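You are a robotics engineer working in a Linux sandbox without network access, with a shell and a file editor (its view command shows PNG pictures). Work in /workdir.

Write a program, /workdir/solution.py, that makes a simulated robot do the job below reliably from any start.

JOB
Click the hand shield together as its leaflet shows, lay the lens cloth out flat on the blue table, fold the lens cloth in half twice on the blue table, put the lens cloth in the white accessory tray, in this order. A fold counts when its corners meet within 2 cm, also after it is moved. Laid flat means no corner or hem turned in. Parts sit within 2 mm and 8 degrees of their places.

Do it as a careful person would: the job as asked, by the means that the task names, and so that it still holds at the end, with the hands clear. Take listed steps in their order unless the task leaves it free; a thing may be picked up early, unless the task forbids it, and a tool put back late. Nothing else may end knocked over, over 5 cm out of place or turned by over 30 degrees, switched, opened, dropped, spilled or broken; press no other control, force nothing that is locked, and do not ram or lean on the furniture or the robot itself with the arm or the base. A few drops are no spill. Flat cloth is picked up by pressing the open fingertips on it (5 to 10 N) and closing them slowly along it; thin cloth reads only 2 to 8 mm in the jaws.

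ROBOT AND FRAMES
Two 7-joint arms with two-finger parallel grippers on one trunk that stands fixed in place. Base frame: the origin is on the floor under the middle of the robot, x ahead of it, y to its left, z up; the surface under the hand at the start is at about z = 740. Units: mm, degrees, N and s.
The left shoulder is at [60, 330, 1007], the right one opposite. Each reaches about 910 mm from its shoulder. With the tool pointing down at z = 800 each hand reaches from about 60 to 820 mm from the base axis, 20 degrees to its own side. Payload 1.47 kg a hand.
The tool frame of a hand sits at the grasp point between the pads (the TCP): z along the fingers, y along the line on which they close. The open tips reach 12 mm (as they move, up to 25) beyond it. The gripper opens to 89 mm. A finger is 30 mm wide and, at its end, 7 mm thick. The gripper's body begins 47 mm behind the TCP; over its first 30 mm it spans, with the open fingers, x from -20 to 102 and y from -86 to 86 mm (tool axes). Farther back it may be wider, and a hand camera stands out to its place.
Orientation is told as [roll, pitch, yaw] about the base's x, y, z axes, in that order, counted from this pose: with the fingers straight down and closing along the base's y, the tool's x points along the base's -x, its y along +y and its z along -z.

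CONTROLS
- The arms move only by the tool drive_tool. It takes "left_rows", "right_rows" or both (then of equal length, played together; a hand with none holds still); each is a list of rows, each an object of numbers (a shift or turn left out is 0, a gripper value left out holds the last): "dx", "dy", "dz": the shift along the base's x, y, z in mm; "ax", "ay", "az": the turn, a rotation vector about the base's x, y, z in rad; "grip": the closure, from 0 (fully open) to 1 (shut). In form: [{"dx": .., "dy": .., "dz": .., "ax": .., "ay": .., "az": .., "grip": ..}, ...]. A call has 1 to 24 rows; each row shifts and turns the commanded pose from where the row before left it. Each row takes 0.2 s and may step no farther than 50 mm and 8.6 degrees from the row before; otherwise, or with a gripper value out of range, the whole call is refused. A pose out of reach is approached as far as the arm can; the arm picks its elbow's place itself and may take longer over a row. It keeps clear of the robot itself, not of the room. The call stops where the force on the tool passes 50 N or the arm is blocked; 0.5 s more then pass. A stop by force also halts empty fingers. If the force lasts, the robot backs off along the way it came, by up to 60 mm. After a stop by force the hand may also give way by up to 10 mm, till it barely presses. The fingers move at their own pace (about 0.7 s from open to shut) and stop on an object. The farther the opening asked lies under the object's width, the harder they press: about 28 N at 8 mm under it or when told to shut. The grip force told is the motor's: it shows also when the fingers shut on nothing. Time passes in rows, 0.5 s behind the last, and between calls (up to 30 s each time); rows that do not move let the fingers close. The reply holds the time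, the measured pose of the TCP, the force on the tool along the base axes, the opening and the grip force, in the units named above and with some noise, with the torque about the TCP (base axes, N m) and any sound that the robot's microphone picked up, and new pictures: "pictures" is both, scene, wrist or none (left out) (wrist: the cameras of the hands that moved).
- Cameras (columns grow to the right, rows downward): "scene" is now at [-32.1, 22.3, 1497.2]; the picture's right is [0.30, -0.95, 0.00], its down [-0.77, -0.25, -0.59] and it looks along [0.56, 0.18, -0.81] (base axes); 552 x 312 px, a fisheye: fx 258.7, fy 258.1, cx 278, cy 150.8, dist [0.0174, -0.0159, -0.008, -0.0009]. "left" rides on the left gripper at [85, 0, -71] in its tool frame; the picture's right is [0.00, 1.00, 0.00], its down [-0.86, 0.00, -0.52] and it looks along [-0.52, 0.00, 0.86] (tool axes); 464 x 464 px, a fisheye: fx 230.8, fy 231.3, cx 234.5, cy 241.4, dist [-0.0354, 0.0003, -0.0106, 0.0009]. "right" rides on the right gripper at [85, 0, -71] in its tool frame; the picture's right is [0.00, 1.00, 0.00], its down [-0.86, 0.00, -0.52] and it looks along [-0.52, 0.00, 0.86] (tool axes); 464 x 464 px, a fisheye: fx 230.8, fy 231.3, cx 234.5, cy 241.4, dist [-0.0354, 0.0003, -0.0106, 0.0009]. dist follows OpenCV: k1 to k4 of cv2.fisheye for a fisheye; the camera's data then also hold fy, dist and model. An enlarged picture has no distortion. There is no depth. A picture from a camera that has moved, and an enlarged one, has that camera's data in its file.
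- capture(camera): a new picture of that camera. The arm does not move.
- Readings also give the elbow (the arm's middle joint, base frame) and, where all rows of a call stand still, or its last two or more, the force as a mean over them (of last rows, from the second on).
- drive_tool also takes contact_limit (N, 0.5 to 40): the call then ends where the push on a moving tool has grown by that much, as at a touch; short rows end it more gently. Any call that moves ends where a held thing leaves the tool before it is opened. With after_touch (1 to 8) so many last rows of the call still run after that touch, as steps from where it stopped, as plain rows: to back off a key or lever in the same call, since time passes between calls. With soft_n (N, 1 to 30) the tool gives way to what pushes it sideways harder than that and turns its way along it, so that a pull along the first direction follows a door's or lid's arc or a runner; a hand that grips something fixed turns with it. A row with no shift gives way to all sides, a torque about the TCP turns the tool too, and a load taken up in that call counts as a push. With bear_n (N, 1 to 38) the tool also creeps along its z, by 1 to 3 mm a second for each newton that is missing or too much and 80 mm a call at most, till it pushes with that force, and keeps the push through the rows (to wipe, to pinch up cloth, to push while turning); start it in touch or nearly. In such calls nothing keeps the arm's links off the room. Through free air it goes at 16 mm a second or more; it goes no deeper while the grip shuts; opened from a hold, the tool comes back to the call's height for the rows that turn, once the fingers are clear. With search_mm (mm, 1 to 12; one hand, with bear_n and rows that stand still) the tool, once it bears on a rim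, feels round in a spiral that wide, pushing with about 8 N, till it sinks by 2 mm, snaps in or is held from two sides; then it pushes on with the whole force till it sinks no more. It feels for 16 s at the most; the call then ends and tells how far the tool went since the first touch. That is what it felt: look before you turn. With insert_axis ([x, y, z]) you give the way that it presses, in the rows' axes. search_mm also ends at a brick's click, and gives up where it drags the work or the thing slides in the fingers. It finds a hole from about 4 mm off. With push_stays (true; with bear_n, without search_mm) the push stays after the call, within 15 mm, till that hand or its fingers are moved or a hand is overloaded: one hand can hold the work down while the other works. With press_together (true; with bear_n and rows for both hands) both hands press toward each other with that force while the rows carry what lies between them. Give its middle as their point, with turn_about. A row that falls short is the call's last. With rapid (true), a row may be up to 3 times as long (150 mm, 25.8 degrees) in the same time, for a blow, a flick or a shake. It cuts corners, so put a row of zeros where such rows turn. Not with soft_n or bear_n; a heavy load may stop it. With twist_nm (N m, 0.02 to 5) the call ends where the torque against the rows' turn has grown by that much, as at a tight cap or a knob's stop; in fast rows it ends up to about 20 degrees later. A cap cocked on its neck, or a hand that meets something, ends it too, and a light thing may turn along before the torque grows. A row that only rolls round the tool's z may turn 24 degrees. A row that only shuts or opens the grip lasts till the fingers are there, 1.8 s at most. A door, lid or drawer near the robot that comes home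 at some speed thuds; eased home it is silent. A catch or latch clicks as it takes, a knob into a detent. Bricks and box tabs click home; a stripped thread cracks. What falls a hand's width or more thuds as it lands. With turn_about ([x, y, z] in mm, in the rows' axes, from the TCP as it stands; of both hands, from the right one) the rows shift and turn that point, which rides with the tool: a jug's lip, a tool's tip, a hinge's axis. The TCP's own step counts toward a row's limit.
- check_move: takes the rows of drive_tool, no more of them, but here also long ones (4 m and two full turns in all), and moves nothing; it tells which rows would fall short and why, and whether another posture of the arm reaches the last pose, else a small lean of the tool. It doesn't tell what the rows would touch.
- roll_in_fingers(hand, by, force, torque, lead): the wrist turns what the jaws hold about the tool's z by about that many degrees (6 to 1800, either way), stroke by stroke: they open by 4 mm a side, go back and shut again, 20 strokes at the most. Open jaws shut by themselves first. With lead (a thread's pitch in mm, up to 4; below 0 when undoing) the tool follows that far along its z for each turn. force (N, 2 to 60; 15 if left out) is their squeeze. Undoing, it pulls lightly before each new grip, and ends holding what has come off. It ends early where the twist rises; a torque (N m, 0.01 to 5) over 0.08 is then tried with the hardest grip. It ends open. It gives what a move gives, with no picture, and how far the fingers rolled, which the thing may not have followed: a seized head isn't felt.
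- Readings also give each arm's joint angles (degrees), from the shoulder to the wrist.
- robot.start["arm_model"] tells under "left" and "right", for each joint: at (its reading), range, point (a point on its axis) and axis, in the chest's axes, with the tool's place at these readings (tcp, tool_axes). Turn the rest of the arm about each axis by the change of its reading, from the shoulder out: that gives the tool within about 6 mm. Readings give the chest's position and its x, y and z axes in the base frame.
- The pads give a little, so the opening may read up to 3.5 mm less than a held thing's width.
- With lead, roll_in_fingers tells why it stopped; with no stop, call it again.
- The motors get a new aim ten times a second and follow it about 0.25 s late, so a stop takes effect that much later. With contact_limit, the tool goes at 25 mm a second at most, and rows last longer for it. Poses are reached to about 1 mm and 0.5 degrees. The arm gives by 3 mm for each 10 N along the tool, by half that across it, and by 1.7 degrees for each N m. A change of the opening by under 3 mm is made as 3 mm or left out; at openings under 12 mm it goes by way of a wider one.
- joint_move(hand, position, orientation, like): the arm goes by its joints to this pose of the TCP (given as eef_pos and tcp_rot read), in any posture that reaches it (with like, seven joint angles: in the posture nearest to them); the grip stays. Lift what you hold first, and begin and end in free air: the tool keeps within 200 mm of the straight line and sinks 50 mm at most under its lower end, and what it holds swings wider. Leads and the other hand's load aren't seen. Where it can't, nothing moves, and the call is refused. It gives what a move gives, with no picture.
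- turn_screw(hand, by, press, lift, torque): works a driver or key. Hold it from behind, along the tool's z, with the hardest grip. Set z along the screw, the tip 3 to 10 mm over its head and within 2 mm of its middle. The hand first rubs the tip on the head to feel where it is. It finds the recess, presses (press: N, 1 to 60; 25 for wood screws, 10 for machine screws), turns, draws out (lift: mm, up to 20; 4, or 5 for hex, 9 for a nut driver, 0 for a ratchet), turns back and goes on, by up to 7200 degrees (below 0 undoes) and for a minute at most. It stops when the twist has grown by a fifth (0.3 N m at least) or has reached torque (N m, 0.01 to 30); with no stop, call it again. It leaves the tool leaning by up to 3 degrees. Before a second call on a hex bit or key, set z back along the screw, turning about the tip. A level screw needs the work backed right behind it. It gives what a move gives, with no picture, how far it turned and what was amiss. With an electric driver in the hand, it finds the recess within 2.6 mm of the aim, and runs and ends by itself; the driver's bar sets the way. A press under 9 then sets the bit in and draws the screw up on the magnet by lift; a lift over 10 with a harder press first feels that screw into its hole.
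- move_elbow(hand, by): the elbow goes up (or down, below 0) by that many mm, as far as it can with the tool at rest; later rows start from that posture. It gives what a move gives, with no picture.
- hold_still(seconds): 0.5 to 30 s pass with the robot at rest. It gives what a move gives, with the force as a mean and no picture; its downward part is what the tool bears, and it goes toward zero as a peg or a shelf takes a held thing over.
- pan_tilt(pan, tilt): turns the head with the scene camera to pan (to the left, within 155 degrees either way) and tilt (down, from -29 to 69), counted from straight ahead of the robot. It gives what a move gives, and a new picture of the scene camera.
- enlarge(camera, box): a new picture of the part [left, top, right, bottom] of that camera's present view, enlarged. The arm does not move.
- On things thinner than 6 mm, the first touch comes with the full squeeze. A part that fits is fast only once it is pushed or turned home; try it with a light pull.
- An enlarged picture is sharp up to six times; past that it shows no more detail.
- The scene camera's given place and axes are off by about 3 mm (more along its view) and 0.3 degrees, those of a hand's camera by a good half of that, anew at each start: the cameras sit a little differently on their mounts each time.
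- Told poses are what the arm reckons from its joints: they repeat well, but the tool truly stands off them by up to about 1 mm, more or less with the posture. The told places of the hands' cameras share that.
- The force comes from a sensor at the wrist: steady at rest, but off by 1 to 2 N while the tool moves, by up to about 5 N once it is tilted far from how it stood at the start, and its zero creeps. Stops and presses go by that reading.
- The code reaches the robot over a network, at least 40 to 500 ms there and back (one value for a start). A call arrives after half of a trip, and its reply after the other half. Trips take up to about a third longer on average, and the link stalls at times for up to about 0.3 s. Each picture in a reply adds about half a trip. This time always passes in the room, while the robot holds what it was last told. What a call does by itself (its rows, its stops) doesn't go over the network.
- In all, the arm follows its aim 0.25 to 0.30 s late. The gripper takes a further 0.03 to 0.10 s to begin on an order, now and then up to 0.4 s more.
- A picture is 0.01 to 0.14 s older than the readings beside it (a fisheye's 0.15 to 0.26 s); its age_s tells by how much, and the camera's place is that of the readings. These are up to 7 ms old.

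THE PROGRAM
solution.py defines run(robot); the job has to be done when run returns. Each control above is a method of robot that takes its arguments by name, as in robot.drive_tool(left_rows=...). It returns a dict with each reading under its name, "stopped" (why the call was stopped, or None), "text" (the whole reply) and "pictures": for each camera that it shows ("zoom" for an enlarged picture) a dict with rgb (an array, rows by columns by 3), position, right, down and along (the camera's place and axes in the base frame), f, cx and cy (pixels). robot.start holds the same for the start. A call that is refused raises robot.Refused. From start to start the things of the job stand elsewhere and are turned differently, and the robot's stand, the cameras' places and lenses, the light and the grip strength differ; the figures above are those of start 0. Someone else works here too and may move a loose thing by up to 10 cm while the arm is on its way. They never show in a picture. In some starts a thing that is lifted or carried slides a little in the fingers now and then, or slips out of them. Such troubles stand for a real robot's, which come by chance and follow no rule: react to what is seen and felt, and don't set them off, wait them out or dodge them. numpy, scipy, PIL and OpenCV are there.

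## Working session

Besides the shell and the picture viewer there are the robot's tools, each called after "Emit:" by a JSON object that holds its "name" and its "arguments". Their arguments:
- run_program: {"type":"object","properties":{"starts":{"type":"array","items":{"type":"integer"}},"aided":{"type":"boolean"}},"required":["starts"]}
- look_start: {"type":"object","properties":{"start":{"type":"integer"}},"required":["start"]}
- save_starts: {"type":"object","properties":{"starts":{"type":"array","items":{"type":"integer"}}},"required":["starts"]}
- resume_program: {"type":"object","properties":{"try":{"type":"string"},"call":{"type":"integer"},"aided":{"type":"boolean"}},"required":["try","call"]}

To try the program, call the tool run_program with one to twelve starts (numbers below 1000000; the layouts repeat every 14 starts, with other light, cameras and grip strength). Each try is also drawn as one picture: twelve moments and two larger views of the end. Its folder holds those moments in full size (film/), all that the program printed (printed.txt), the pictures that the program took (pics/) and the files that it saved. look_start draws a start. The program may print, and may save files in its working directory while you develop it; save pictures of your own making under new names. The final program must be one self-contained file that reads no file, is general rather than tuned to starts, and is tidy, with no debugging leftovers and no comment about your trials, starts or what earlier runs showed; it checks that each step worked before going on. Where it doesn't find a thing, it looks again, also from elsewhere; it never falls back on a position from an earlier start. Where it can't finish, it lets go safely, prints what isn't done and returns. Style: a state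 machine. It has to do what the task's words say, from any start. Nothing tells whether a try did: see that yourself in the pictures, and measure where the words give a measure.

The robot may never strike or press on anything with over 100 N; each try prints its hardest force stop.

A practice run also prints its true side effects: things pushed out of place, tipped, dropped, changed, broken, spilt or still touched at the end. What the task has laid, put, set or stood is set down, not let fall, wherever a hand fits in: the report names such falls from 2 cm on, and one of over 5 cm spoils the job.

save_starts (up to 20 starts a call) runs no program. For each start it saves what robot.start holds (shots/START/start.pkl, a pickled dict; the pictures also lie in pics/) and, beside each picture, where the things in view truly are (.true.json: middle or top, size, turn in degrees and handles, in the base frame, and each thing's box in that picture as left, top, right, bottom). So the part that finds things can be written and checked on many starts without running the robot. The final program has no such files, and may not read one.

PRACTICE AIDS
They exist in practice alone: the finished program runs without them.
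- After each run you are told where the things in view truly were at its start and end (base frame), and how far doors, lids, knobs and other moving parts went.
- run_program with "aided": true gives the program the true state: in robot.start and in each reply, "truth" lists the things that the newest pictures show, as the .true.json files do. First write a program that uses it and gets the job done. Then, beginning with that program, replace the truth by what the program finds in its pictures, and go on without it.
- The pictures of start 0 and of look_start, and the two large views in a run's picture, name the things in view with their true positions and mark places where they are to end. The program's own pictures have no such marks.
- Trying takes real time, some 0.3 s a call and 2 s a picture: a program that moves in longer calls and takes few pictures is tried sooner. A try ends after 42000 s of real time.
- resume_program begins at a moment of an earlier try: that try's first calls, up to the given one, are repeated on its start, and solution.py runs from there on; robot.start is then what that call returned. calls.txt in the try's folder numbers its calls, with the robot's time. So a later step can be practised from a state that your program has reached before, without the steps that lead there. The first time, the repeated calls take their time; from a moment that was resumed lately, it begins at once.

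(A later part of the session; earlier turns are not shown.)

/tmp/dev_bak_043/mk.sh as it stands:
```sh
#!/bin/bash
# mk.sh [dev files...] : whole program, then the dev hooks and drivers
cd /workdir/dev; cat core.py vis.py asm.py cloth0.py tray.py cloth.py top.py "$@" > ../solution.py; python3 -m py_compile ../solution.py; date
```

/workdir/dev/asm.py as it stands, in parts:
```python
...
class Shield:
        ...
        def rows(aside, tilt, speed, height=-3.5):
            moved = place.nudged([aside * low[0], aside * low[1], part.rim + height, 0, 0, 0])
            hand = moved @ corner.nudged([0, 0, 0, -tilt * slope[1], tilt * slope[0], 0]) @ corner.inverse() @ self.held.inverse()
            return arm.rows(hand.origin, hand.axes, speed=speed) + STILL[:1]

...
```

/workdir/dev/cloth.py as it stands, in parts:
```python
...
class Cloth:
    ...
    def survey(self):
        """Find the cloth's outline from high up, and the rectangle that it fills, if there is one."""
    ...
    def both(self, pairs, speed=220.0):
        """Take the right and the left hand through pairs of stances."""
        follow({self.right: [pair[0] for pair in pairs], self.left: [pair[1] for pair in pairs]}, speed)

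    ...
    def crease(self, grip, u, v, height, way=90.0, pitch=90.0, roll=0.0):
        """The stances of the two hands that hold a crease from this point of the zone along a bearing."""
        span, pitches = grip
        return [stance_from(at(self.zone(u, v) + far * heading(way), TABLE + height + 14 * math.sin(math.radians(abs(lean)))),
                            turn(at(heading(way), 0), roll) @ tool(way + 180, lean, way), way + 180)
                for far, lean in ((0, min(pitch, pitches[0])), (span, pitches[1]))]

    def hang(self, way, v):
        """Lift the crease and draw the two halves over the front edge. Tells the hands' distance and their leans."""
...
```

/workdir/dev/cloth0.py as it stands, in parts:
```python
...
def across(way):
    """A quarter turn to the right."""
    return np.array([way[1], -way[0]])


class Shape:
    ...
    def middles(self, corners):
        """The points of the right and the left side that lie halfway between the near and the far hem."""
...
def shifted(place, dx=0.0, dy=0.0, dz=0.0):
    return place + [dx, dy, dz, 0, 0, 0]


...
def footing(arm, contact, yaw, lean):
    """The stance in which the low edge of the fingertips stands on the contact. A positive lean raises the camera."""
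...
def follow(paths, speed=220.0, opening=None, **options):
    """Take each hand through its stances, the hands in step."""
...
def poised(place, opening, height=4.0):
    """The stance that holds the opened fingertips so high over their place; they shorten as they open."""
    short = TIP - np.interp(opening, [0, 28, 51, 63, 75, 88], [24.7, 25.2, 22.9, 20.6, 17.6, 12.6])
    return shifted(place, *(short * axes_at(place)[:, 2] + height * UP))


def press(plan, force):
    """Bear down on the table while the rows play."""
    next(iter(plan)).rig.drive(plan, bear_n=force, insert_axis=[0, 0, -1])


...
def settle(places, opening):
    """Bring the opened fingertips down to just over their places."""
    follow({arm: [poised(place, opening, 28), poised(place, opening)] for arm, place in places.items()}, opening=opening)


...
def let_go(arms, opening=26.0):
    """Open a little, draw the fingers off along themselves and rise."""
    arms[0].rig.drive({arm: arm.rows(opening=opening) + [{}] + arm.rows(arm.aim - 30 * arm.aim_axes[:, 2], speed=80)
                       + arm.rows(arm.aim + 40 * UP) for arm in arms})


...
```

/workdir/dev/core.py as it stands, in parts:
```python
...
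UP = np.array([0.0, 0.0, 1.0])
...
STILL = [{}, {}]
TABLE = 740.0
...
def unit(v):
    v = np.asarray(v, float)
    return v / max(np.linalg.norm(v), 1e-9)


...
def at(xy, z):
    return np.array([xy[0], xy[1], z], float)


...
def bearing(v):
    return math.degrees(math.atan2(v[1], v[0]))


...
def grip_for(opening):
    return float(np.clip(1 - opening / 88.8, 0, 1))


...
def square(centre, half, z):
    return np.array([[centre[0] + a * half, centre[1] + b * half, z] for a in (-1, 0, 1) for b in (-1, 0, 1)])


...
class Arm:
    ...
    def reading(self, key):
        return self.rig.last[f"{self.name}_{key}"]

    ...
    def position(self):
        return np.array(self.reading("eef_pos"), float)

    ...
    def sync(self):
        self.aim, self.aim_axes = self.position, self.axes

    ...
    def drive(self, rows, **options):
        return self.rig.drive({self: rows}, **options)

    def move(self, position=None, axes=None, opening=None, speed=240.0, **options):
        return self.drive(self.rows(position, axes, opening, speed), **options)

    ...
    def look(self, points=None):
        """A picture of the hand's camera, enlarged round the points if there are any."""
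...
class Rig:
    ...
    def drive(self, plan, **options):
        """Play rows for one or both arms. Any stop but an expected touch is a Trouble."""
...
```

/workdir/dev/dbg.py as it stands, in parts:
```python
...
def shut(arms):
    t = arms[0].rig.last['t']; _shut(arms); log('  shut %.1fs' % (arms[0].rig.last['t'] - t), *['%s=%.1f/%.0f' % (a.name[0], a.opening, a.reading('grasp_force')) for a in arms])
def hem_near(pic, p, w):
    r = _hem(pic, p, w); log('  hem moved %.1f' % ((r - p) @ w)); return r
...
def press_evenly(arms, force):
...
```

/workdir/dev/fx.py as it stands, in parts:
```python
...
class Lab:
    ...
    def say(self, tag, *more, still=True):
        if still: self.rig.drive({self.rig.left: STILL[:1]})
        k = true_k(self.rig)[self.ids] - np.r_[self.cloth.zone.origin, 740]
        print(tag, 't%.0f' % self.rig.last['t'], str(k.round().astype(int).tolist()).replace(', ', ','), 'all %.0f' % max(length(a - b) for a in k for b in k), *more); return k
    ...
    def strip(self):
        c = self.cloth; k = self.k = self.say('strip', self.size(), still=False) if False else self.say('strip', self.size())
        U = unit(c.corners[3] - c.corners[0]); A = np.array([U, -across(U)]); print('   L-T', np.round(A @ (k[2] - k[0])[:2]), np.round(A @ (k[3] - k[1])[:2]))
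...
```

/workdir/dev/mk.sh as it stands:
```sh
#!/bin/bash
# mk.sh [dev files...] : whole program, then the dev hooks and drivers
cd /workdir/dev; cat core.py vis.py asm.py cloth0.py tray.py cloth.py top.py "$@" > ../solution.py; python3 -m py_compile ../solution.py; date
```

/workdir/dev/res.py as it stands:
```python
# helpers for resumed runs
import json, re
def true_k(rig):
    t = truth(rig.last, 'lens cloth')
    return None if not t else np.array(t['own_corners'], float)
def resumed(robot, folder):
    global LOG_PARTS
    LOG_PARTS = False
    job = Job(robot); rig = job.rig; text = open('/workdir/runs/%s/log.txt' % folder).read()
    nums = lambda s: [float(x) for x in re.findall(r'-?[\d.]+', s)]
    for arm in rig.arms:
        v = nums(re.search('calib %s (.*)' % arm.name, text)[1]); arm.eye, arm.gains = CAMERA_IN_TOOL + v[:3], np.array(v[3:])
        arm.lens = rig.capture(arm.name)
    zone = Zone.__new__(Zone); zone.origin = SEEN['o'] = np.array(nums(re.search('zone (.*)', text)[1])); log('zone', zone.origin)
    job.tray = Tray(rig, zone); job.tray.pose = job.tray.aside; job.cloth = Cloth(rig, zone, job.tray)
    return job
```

```bash
cd /workdir; grep -h '"lifted"' runs/04[14]*/fold.jsonl | python3 -c "
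import sys,json,numpy as np
for l in sys.stdin:
    r=json.loads(l); k=np.array(r['k']); print(r.get('how','V0'),r['w'],r.get('w2',''),r['g'],'pairs %.0f %.0f'%(np.linalg.norm(k[0]-k[2]),np.linalg.norm(k[1]-k[3])))"; for r in 048 051 052; do echo $r; grep '^t[0-9]' runs/${r}_start148/log.txt | awk '{print}' | sed -E 's/ J\[[^]]*\]//g; s/ T\[[^]]*\]//g' | awk -F'[t ]' '$2>255 && $2<282' | cut -c1-230; done
```

```text
V0 [2.0, 3.3]  [3.8, 27.6] pairs 2 8
V0 [2.1, 2.1]  [4.8, 28.6] pairs 12 23
V0 [2.7, 2.4]  [3.3, 3.8] pairs 9 14
V0 [1.8, 2.1]  [28.2, 27.8] pairs 8 15
V0 [1.8, 3.5]  [28.2, 8.9] pairs 17 11
V0 [3.2, 3.2]  [4.0, 28.1] pairs 20 13
V0 [1.5, 1.9] [1.5, 1.9] [27.8, 7.4] pairs 4 23
V29 [2.2, 3.3] [2.2, 3.3] [8.9, 4.2] pairs 94 33
V30 [1.5, 4.1] [1.5, 4.1] [27.7, 6.8] pairs 3 21
V62 [3.3, 3.7] [3.0, 3.7] [8.5, 5.8] pairs 18 25
V0 [2.2, 2.2] [2.2, 2.2] [27.6, 5.7] pairs 24 26
V62 [2.7, 10.6] [2.7, 10.6] [7.4, 25.1] pairs 21 11
V0 [1.9, 3.0] [1.9, 3.0] [28.4, 5.9] pairs 51 16
V29 [3.0, 2.3] [3.0, 2.3] [6.4, 6.0] pairs 55 53
V0 [2.0, 3.2] [2.0, 3.2] [4.3, 7.0] pairs 15 9
V29 [1.7, 2.0] [1.7, 2.0] [28.1, 27.8] pairs 56 12
V30 [2.0, 2.3] [2.0, 2.3] [3.2, 27.7] pairs 107 26
V62 [2.3, 8.7] [2.3, 8.7] [2.8, 27.5] pairs 6 28
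V0 [1.7, 3.2] [1.7, 3.2] [27.8, 6.0] pairs 20 19
V30 [2.8, 3.5] [2.8, 3.5] [8.4, 27.8] pairs 14 11
V62 [1.9, 11.2] [1.9, 11.2] [27.5, 27.6] pairs 11 5
V0 [1.2, 3.1] [0.0, 3.1] [22.9, 5.1] pairs 44 4
V0 [3.3, 2.0] [3.3, 2.0] [4.2, 11.1] pairs 14 25
V29 [3.3, 3.3] [3.3, 3.3] [7.7, 27.8] pairs 10 24
V30 [2.4, 10.3] [2.4, 10.3] [5.5, 25.8] pairs 67 30
V30 [2.4, 2.8] [2.4, 2.8] [28.2, 27.8] pairs 18 14
V62 [2.4, 2.8] [2.4, 2.8] [27.9, 3.9] pairs 71 20
V0 [1.6, 2.4] [1.6, 2.4] [28.6, 27.6] pairs 1 7
V29 [1.6, 2.0] [1.6, 2.0] [28.3, 6.4] pairs 49 67
V30 [1.6, 1.6] [1.6, 1.6] [28.0, 28.0] pairs 107 86
V62 [2.0, 10.5] [2.0, 10.5] [27.3, 28.1] pairs 2 23
V0 [2.0, 2.4] [2.0, 2.4] [8.5, 28.0] pairs 5 32
048
t255.8 l [523.8,355.2,771.8] [0.1,-12.0,-84.5] F[-0.8,-0.5,-0.5] w40.0/0.0 r [535.4,227.0,771.6] [0.4,47.0,-84.5] F[0.4,0.1,-0.6] w40.0/0.1  
t257.0 l [524.2,355.1,767.5] [0.2,-11.9,-84.5] F[-2.7,-0.9,9.0] w40.3/1.5 r [535.7,227.4,769.1] [0.8,47.3,-84.3] F[-0.5,-0.6,6.0] w40.0/0.4  
t258.5 r [536.8,227.8,769.2] [0.5,47.3,-84.5] F[-0.8,-1.1,8.2] w40.3/1.2  
t259.9 l [524.7,354.8,767.5] [-0.1,-11.7,-84.5] F[-2.0,-0.8,7.2] w40.3/1.1  
t265.7 l [526.1,354.1,768.0] [0.0,-11.8,-84.5] F[-1.2,-1.4,8.7] w2.2/4.0 r [535.8,229.2,769.1] [0.3,47.5,-84.4] F[0.0,0.8,7.7] w3.0/11.3  
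t266.8 l [523.3,354.3,774.5] [-0.5,-11.8,-84.4] F[-0.9,-1.1,-0.4] w2.2/3.6 r [534.6,226.9,773.2] [-0.2,46.9,-84.8] F[0.3,1.0,-0.3] w2.2/9.5  
t267.6 l [523.5,354.4,774.6] [-0.5,-11.9,-84.4] F[-0.6,-1.0,-0.5] w2.2/4.0 r [534.8,227.0,773.5] [-0.2,46.9,-84.8] F[0.5,0.7,-0.4] w2.2/9.5  
t270.8 l [323.3,335.0,922.8] [0.3,-11.9,-90.0] F[-0.9,-0.4,-0.4] w2.2/3.3 r [325.0,207.2,923.1] [0.3,47.0,-90.0] F[0.3,0.2,-0.7] w1.9/9.2  
t272.8 l [387.3,334.6,835.7] [0.1,-11.9,-90.1] F[-0.4,-0.2,-0.5] w2.2/3.0 r [387.7,208.2,836.3] [0.1,47.0,-89.9] F[0.3,0.3,-0.6] w1.9/9.0  
t275.2 l [550.2,335.0,778.6] [0.1,-11.9,-90.1] F[-0.7,-0.6,-0.1] w2.2/4.4 r [550.4,208.7,779.0] [0.0,46.9,-90.0] F[0.1,0.4,0.1] w2.2/9.5  
t276.1 l [549.8,335.0,778.8] [0.2,-11.9,-90.0] F[-0.8,-0.6,-0.2] w2.2/4.2 r [550.5,208.4,779.2] [0.1,47.0,-90.0] F[0.3,0.4,0.0] w2.2/9.3  
t278.9 l [549.4,341.3,848.3] [0.2,-11.9,-90.0] F[-0.8,-0.4,-0.7] w26.3/0.1 r [550.0,186.0,839.3] [0.1,47.0,-90.0] F[0.4,0.1,-0.6] w26.3/0.1  
t281.1 l [549.4,341.1,848.2] [0.2,-11.9,-90.0] F[-0.6,-0.7,-0.3] w26.3/0.1 r [382.5,14.6,914.4] [0.3,15.0,-90.1] F[0.5,0.3,-0.6] w26.3/0.1  
051
t256.2 l [522.1,379.4,796.8] [0.1,2.9,-84.5] F[0.3,0.1,0.5] w40.0/0.0 r [535.4,225.1,876.9] [0.3,46.9,-84.3] F[0.1,0.3,-0.4] w40.0/0.1  
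t257.0 l [522.0,379.5,796.4] [0.2,2.9,-84.5] F[-0.2,0.0,-0.1] w40.0/0.1 r [535.6,225.3,876.8] [0.2,46.9,-84.3] F[0.6,-0.1,-0.4] w40.0/0.1  
t258.4 l [526.1,340.3,771.3] [-0.1,-12.1,-84.5] F[-0.2,-0.1,0.4] w40.0/0.1 r [535.4,225.5,876.9] [0.2,46.9,-84.3] F[0.6,0.1,-0.6] w40.0/0.1  
t259.6 l [525.8,339.5,768.0] [0.0,-12.0,-84.5] F[-1.7,-0.7,5.4] w40.3/0.7 r [535.5,225.3,876.9] [0.2,46.9,-84.3] F[0.6,0.1,-0.5] w40.0/0.1  
t260.8 l [527.5,330.8,767.8] [0.1,-11.9,-84.6] F[-0.3,0.6,5.0] w40.3/0.8  
t262.0 l [519.5,379.7,793.8] [0.0,2.5,-84.4] F[0.0,-0.6,0.1] w40.0/0.0 r [535.5,225.5,876.8] [0.2,46.9,-84.3] F[0.6,0.1,-0.4] w40.0/0.0  
t262.8 l [519.5,379.4,793.4] [0.0,2.6,-84.5] F[-0.1,-0.6,0.0] w40.0/0.0  
t264.2 l [523.3,344.7,768.6] [0.1,-12.2,-84.6] F[-0.6,-0.3,0.1] w40.0/0.1 r [536.6,225.8,770.7] [0.4,46.9,-84.2] F[0.9,0.4,-0.2] w40.0/0.0  
t265.4 l [523.5,344.9,767.6] [-0.1,-12.1,-84.5] F[-2.3,-0.8,9.1] w40.7/1.6 r [537.2,227.1,768.8] [1.0,47.2,-83.8] F[0.6,-1.3,6.6] w40.3/1.0  
t266.8 l [523.9,344.9,767.5] [-0.6,-11.9,-84.5] F[-2.2,-0.9,7.2] w40.3/0.9 r [536.9,227.1,768.7] [1.5,47.1,-83.5] F[-0.1,-1.7,8.3] w40.3/0.9  
t268.2  
t274.1 l [524.4,345.4,768.7] [-0.2,-12.2,-84.6] F[-1.8,-0.3,8.2] w3.7/5.9 r [537.2,227.6,768.8] [2.0,47.5,-83.2] F[0.6,0.2,6.4] w3.0/6.3  
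t275.1 l [522.5,345.4,775.2] [-0.4,-12.4,-84.6] F[-0.6,-0.5,-0.6] w3.3/4.6 r [535.0,226.1,773.2] [1.4,47.0,-83.6] F[0.2,0.5,-1.0] w2.2/4.9  
t275.9 l [522.7,345.4,775.2] [-0.4,-12.4,-84.6] F[-0.7,-0.6,-0.6] w3.3/4.4 r [535.2,226.2,773.3] [1.4,47.0,-83.6] F[0.4,0.3,-0.6] w2.2/4.6  
t279.9 l [324.4,326.7,923.0] [-0.1,-12.2,-89.7] F[-0.6,-0.3,-0.4] w3.3/5.4 r [325.2,208.2,923.4] [0.1,46.7,-89.8] F[0.6,0.4,-0.6] w2.2/4.8  
052
t255.9 l [515.1,360.2,766.9] [0.5,-11.4,-81.7] F[-1.8,-1.2,8.8] w41.1/1.5 r [533.6,234.5,769.3] [0.2,47.5,-81.6] F[0.5,-0.2,6.0] w40.0/0.5  
t257.4 l [515.9,360.6,767.1] [0.7,-11.6,-81.8] F[-1.1,0.1,8.0] w37.4/0.7 r [534.4,235.1,769.0] [-0.2,47.6,-81.9] F[-0.4,-1.3,8.1] w40.3/1.0  
t258.8 l [515.4,360.6,767.2] [1.2,-11.6,-81.9] F[-1.1,-0.6,6.8] w36.6/0.0  
t260.6 l [516.8,358.9,769.2] [1.6,-11.9,-81.9] F[-0.1,-2.7,9.2] w4.8/18.9 r [532.9,236.1,769.8] [0.0,47.7,-81.6] F[-0.1,1.0,7.5] w1.9/27.8  
t261.7 l [513.3,359.9,774.5] [1.0,-11.8,-81.6] F[-0.3,-1.3,-0.1] w2.2/12.4 r [531.9,233.2,774.1] [-0.4,47.1,-82.0] F[0.4,1.2,-0.1] w1.9/27.9  
t262.5 l [513.4,360.1,774.5] [1.0,-11.8,-81.5] F[-0.4,-1.0,-0.3] w2.2/13.1 r [532.1,233.2,774.1] [-0.3,47.2,-82.0] F[0.2,1.2,-0.1] w1.9/27.4  
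t265.9 l [323.1,335.3,922.8] [0.1,-12.0,-89.8] F[-0.8,-0.5,0.0] w2.2/12.8 r [324.2,208.6,922.2] [-0.5,47.0,-90.1] F[0.7,0.3,-0.5] w1.9/28.3  
t268.7 l [386.6,335.3,835.6] [0.0,-12.0,-89.9] F[-0.8,-0.6,-0.8] w2.2/13.3 r [386.8,208.6,835.2] [-0.3,47.0,-90.1] F[0.6,0.2,-0.7] w1.9/28.3  
t271.1 l [550.0,334.9,778.9] [-0.1,-12.0,-89.9] F[-0.8,-0.6,0.0] w2.2/12.5 r [550.4,209.1,779.6] [-0.3,47.1,-90.1] F[-0.1,-0.5,1.6] w1.9/27.2  
t271.9 l [549.6,335.0,779.1] [0.0,-12.0,-89.9] F[-0.9,-0.3,0.1] w2.2/12.3 r [550.1,208.8,779.3] [-0.3,47.0,-90.1] F[-0.3,-0.2,2.1] w1.9/27.8  
t274.5 l [549.5,341.8,847.7] [0.0,-12.0,-89.9] F[-0.9,-0.2,0.0] w25.5/0.1 r [550.1,186.7,837.0] [-0.3,47.0,-90.1] F[0.3,0.3,-0.4] w25.9/0.0  
t277.5 r [382.5,16.2,914.1] [0.1,15.1,-90.1] F[0.3,0.4,-0.6] w25.9/0.1  
t279.7 r [382.4,-58.0,1014.7] [-0.2,0.3,-135.1] F[0.4,0.1,-0.4] w25.9/0.0  
```

```bash
cd /workdir/dev; cat > e27.py <<'EOF'
def run(robot):
    lab = Lab(robot, '044_start148', [1, 0, 2, 3]); cloth, rig = lab.cloth, lab.rig; R, L = rig.right, rig.left
    cloth.survey(); lab.strip()
    a, b = cloth.shape.middles(cloth.corners); line, way = unit(b - a), bearing(b - a); U = across(line); k0 = lab.k
    pr, over = footing(R, a + max(14, cloth.zone(0, 60)[1] - a[1]) * line, way + 180, 47), footing(L, b, way + 180, 3)
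    follow({R: 2 * [shifted(pr, dz=110)], L: [shifted(over, dz=130), shifted(over, dz=30)]}, opening=40); L.drive(STILL[:1])
    hem = hem_near(L.look(square(b, 30, TABLE)), b, line); pl = footing(L, hem - 8 * line, way + 180, -12)
    def shot(tag):
        L.look(np.r_[square(hem, 28, TABLE), square(hem, 20, TABLE + 22)])
        k = true_k(rig)[lab.ids] - np.r_[cloth.zone.origin, 740]; m = (k - k0)[:, :2] @ U
        print(tag, 'w %.1f/%.0f %.1f/%.0f' % (R.opening, R.reading('grasp_force'), L.opening, L.reading('grasp_force')), 'T in %.0f %.0f  L in %.0f %.0f' % (m[0], -m[1], m[2], -m[3]), 'F', L.force, 't%.1f' % rig.last['t'])
    settle({R: pr, L: pl}, 40); press({R: 4 * [{}], L: 4 * [{}]}, 8); shot('down')
    for o in (26, 14):
        rig.drive({arm: [{'grip': grip_for(o)}, {}] for arm in (R, L)}); shot(o)
    with suppress(Slip):
        shut([R, L]); shot('shut')
        for h in (12, 20, 30):
            rig.drive({arm: arm.rows(arm.aim + h * UP, count=2) + STILL[:1] for arm in (R, L)}); shot('up')
EOF
./mk.sh dbg.py res.py fx.py e27.py
```

```text
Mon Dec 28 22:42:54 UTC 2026
```

Emit:
{"name": "resume_program", "arguments": {"try": "048_start148", "call": 146, "aided": true}}

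```text
start 148: the program ran to its end; ended at 273 s after 23 calls; force stops 0; side effects: hs tray was pushed out of place; hs cloth is still touched; picture: runs/054_start148/film.png
truly, at the start (base frame, mm): clear cover glass middle [690.0, -138.0, 759.0], turned -90.0 degrees; dark green filter glass middle [610.0, -138.0, 759.0], turned -90.0 degrees; clear cover glass middle [530.0, -138.0, 759.0], turned -90.0 degrees; yellow glass retainer middle [448.0, -138.0, 756.0], turned -90.0 degrees; black shield grip middle [434.0, 55.0, 771.0], turned 0.0 degrees; lens cloth middle [574.0, 271.0, 760.0], its own corners [[549.0, 383.0, 741.0], [624.0, 298.0, 742.0], [525.0, 169.0, 755.0], [575.0, 186.0, 791.0]], 21% lying open; blue table top [720.0, 340.0, 740.0], turned -90.0 degrees; white accessory tray top [552.0, 615.0, 744.0], turned -71.0 degrees; short kitting board middle [570.0, -20.0, 749.0], turned -90.0 degrees; hand shield middle [604.0, 58.0, 766.0], turned -90.0 degrees
truly, at the end (base frame, mm): clear cover glass middle [690.0, -138.0, 759.0], turned -90.0 degrees; dark green filter glass middle [610.0, -138.0, 759.0], turned -90.0 degrees; clear cover glass middle [530.0, -138.0, 759.0], turned -90.0 degrees; yellow glass retainer middle [448.0, -138.0, 756.0], turned -90.0 degrees; black shield grip middle [434.0, 55.0, 771.0], turned 0.0 degrees; lens cloth middle [529.0, 291.0, 758.0], its own corners [[625.0, 370.0, 759.0], [414.0, 350.0, 741.0], [409.0, 347.0, 741.0], [631.0, 374.0, 741.0]], 38% lying open; blue table top [720.0, 340.0, 740.0], turned -90.0 degrees; white accessory tray top [501.0, 685.0, 744.0], turned -90.0 degrees; hand shield middle [604.0, 58.0, 766.0], turned -90.0 degrees; short kitting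 board middle [570.0, -20.0, 749.0], turned -90.0 degrees; shield leaflet middle [873.0, 232.0, 873.0], turned -88.0 degrees; white accessory tray middle [501.0, 685.0, 755.0], turned -90.0 degrees
strip t252 [[6,178,1],[297,196,18],[1,175,1],[294,206,1]] all 297 [300. 148.   6.] [10.  3.  3.]
   L-T [-5. -2.] [-2. 10.]
down w 40.3/1 40.7/2 T in 1 -0  L in 1 -0 F [-3.1 -0.8  8.8] t259.7
26 w 25.5/1 26.3/2 T in 9 4  L in 8 4 F [-0.1  0.1  8.1] t261.3
14 w 13.7/1 14.1/1 T in 16 9  L in 15 10 F [ 0.2 -0.4  9.3] t262.8
shut w 4.4/6 5.2/5 T in 20 13  L in 19 14 F [ 0.5 -0.4  8.5] t268.8
up w 4.1/6 1.9/28 T in 17 16  L in 17 15 F [-0.4 -0.9 -0.3] t270.1
up w 1.9/28 1.9/28 T in 20 25  L in 20 18 F [-0.7 -0.5 -0.2] t272.0
up w 1.9/28 1.9/27 T in 36 44  L in 36 35 F [-0.5 -0.9 -0.6] t273.3
```

```bash
cd /workdir; python3 dev/pv.py 4 28 0.16 54:148:3@raw 54:148:4@raw 54:148:5@raw 54:148:6@raw 54:148:7@raw 54:148:8@raw 54:148:9@raw
```

```text
(no output)
```

View /workdir/pics/m.png

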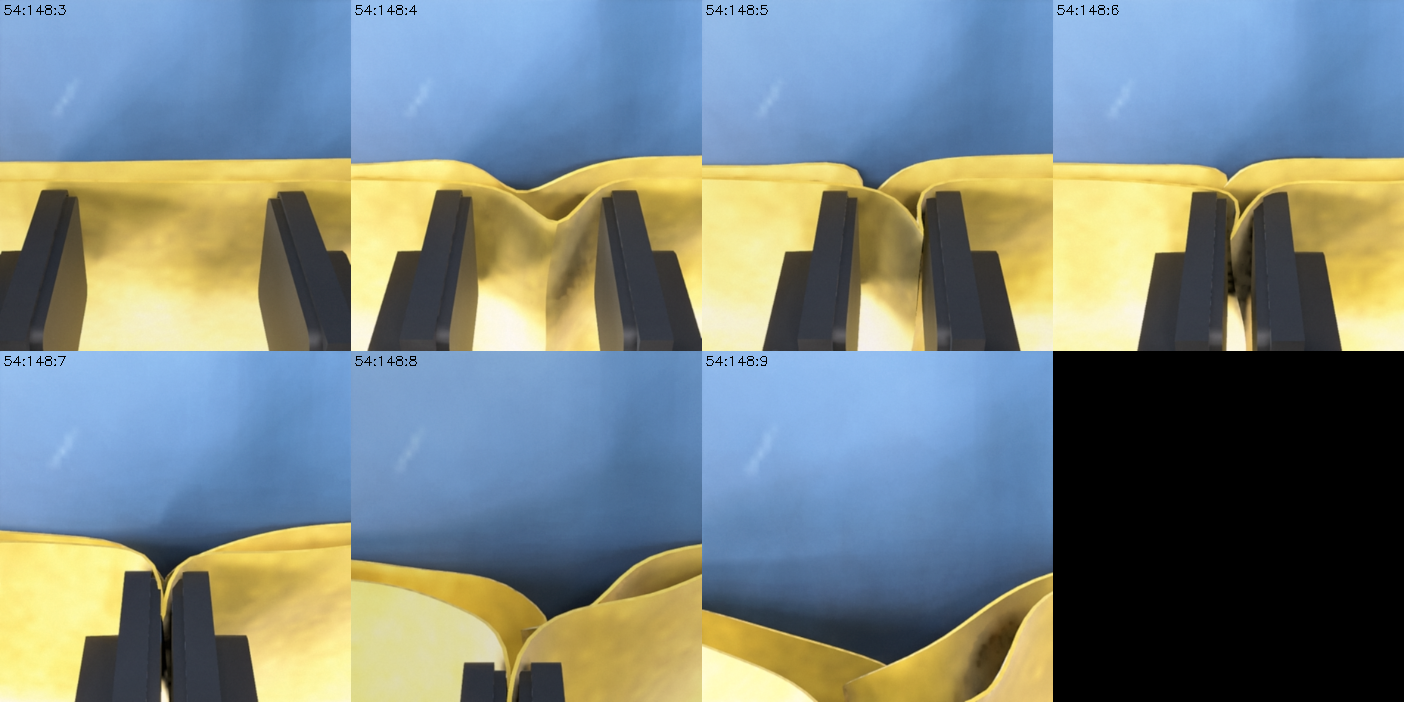

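```bash
cd /workdir/dev; cat >> fx.py <<'EOF'
def tall(lab, oL=80, last=9, rise=3.5, inset=8, du=0, lean=-12, oR=40, shots=True, finish=True, final=0):
    cloth, rig = lab.cloth, lab.rig; R, L = rig.right, rig.left
    a, b = cloth.shape.middles(cloth.corners); line, way = unit(b - a), bearing(b - a); U = across(line); k0 = lab.k; a, b = a + du * U, b + du * U
    pr, over = footing(R, a + max(14, cloth.zone(0, 60)[1] - a[1]) * line, way + 180, 47), footing(L, b, way + 180, 3)
    follow({R: 2 * [shifted(pr, dz=110)], L: [shifted(over, dz=130), shifted(over, dz=30)]}, opening=40); L.drive(STILL[:1])
    hem = hem_near(L.look(square(b, 30, TABLE)), b, line); pl = footing(L, hem - inset * line, way + 180, lean)
    def shot(tag):
        if shots: L.look(np.r_[square(hem, 36, TABLE), square(hem, 20, TABLE + 35)])
        k = true_k(rig)[lab.ids] - np.r_[cloth.zone.origin, 740]; m = (k - k0)[:, :2] @ U
        print(tag, 'w %.1f/%.0f %.1f/%.0f' % (R.opening, R.reading('grasp_force'), L.opening, L.reading('grasp_force')), 'T in %.0f %.0f  L in %.0f %.0f' % (m[0], -m[1], m[2], -m[3]), 'F', L.force, 'z %.1f t%.1f' % (L.position[2] - TABLE, rig.last['t']))
    rig.drive({R: R.rows(opening=oR), L: L.rows(opening=oL)})
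    follow({R: [poised(pr, oR, 28), poised(pr, oR)], L: [poised(pl, oL, 28), poised(pl, oL)]}); press_evenly([R, L], 8); shot('down')
    level = L.aim[2] + (poised(pl, 36)[2] - poised(pl, oL)[2])
    with suppress(Slip):
        press({R: STILL, L: [{'grip': grip_for(36)}, {}]}, 8); shot(36); L.move(at(L.aim, max(L.aim[2], level - 2)))
        rig.drive({R: [{'grip': 1.0}, {}], L: [{'grip': grip_for(last)}, {}]}); shot(last)
        L.move(L.aim + rise * UP); L.drive([{'grip': grip_for(final)}, {}]); shot('shut')
        rig.drive({arm: arm.rows(arm.aim + 25 * UP, count=2) + STILL[:1] for arm in (R, L)}); shot('up')
    R.sync(); L.sync(); grip = cloth.hang(way, 55)
    cloth.both([cloth.crease(grip, 130, 55, 26), cloth.crease(grip, 178, 55, 11)], 110); lab.say('laid', R.opening, L.opening)
    if finish: let_go(rig.arms); lab.say('packet')
EOF
cat > e27.py <<'EOF'
def run(robot):
    lab = Lab(robot, '044_start148', [1, 0, 2, 3]); lab.cloth.survey(); lab.strip(); tall(lab)
EOF
./mk.sh dbg.py res.py fx.py e27.py
```

```text
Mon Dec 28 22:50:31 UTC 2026
```

Emit:
{"name": "resume_program", "arguments": {"try": "048_start148", "call": 146, "aided": true}}

```text
start 148: the program ran to its end; ended at 284 s after 30 calls; force stops 0; side effects: hs tray was pushed out of place; picture: runs/055_start148/film.png
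truly, at the start (base frame, mm): clear cover glass middle [690.0, -138.0, 759.0], turned -90.0 degrees; dark green filter glass middle [610.0, -138.0, 759.0], turned -90.0 degrees; clear cover glass middle [530.0, -138.0, 759.0], turned -90.0 degrees; yellow glass retainer middle [448.0, -138.0, 756.0], turned -90.0 degrees; black shield grip middle [434.0, 55.0, 771.0], turned 0.0 degrees; lens cloth middle [574.0, 271.0, 760.0], its own corners [[549.0, 383.0, 741.0], [624.0, 298.0, 742.0], [525.0, 169.0, 755.0], [575.0, 186.0, 791.0]], 21% lying open; blue table top [720.0, 340.0, 740.0], turned -90.0 degrees; white accessory tray top [552.0, 615.0, 744.0], turned -71.0 degrees; short kitting board middle [570.0, -20.0, 749.0], turned -90.0 degrees; hand shield middle [604.0, 58.0, 766.0], turned -90.0 degrees
truly, at the end (base frame, mm): clear cover glass middle [690.0, -138.0, 759.0], turned -90.0 degrees; dark green filter glass middle [610.0, -138.0, 759.0], turned -90.0 degrees; clear cover glass middle [530.0, -138.0, 759.0], turned -90.0 degrees; yellow glass retainer middle [448.0, -138.0, 756.0], turned -90.0 degrees; black shield grip middle [434.0, 55.0, 771.0], turned 0.0 degrees; lens cloth middle [506.0, 281.0, 744.0], its own corners [[448.0, 353.0, 741.0], [455.0, 368.0, 741.0], [446.0, 366.0, 741.0], [444.0, 349.0, 741.0]], 27% lying open; blue table top [720.0, 340.0, 740.0], turned -90.0 degrees; white accessory tray top [501.0, 685.0, 744.0], turned -90.0 degrees; hand shield middle [604.0, 58.0, 766.0], turned -90.0 degrees; short kitting board middle [570.0, -20.0, 749.0], turned -90.0 degrees; shield leaflet middle [873.0, 232.0, 873.0], turned -88.0 degrees; white accessory tray middle [501.0, 685.0, 755.0], turned -90.0 degrees
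strip t252 [[6,178,1],[297,196,18],[1,175,1],[294,206,1]] all 297 [300. 148.   6.] [10.  3.  3.]
   L-T [-5. -2.] [-2. 10.]
down w 40.0/1 81.0/4 T in 1 -0  L in 2 -0 F [-1.8 -1.3  7.7] z 19.3 t263.7
36 w 40.0/0 35.1/1 T in 29 19  L in 28 23 F [-0.8  0.2  7.1] z 28.6 t266.1
9 w 1.9/28 9.2/4 T in 43 31  L in 42 32 F [-1.6 -0.7  9.4] z 29.1 t268.6
shut w 1.9/27 3.7/21 T in 49 34  L in 43 31 F [-1.1 -0.8  3.5] z 28.9 t270.8
up w 1.5/28 3.7/20 T in 52 42  L in 46 39 F [-0.8 -1.2 -0.6] z 51.6 t272.3
laid t281 [[85,196,1],[76,181,1],[75,194,1],[72,177,1]] all 23 1.5 3.7
packet t284 [[83,196,1],[76,181,1],[74,194,1],[72,177,1]] all 22
```

```bash
cd /workdir; grep even runs/055*/log.txt; python3 dev/pv.py 4 28 0.18 55:148:4@raw 55:148:5@raw 55:148:6@raw 55:148:7@raw
```

```text
  even r 8/7N -1/9N 2/8N l -26/9N -24/7N 11/8N
```

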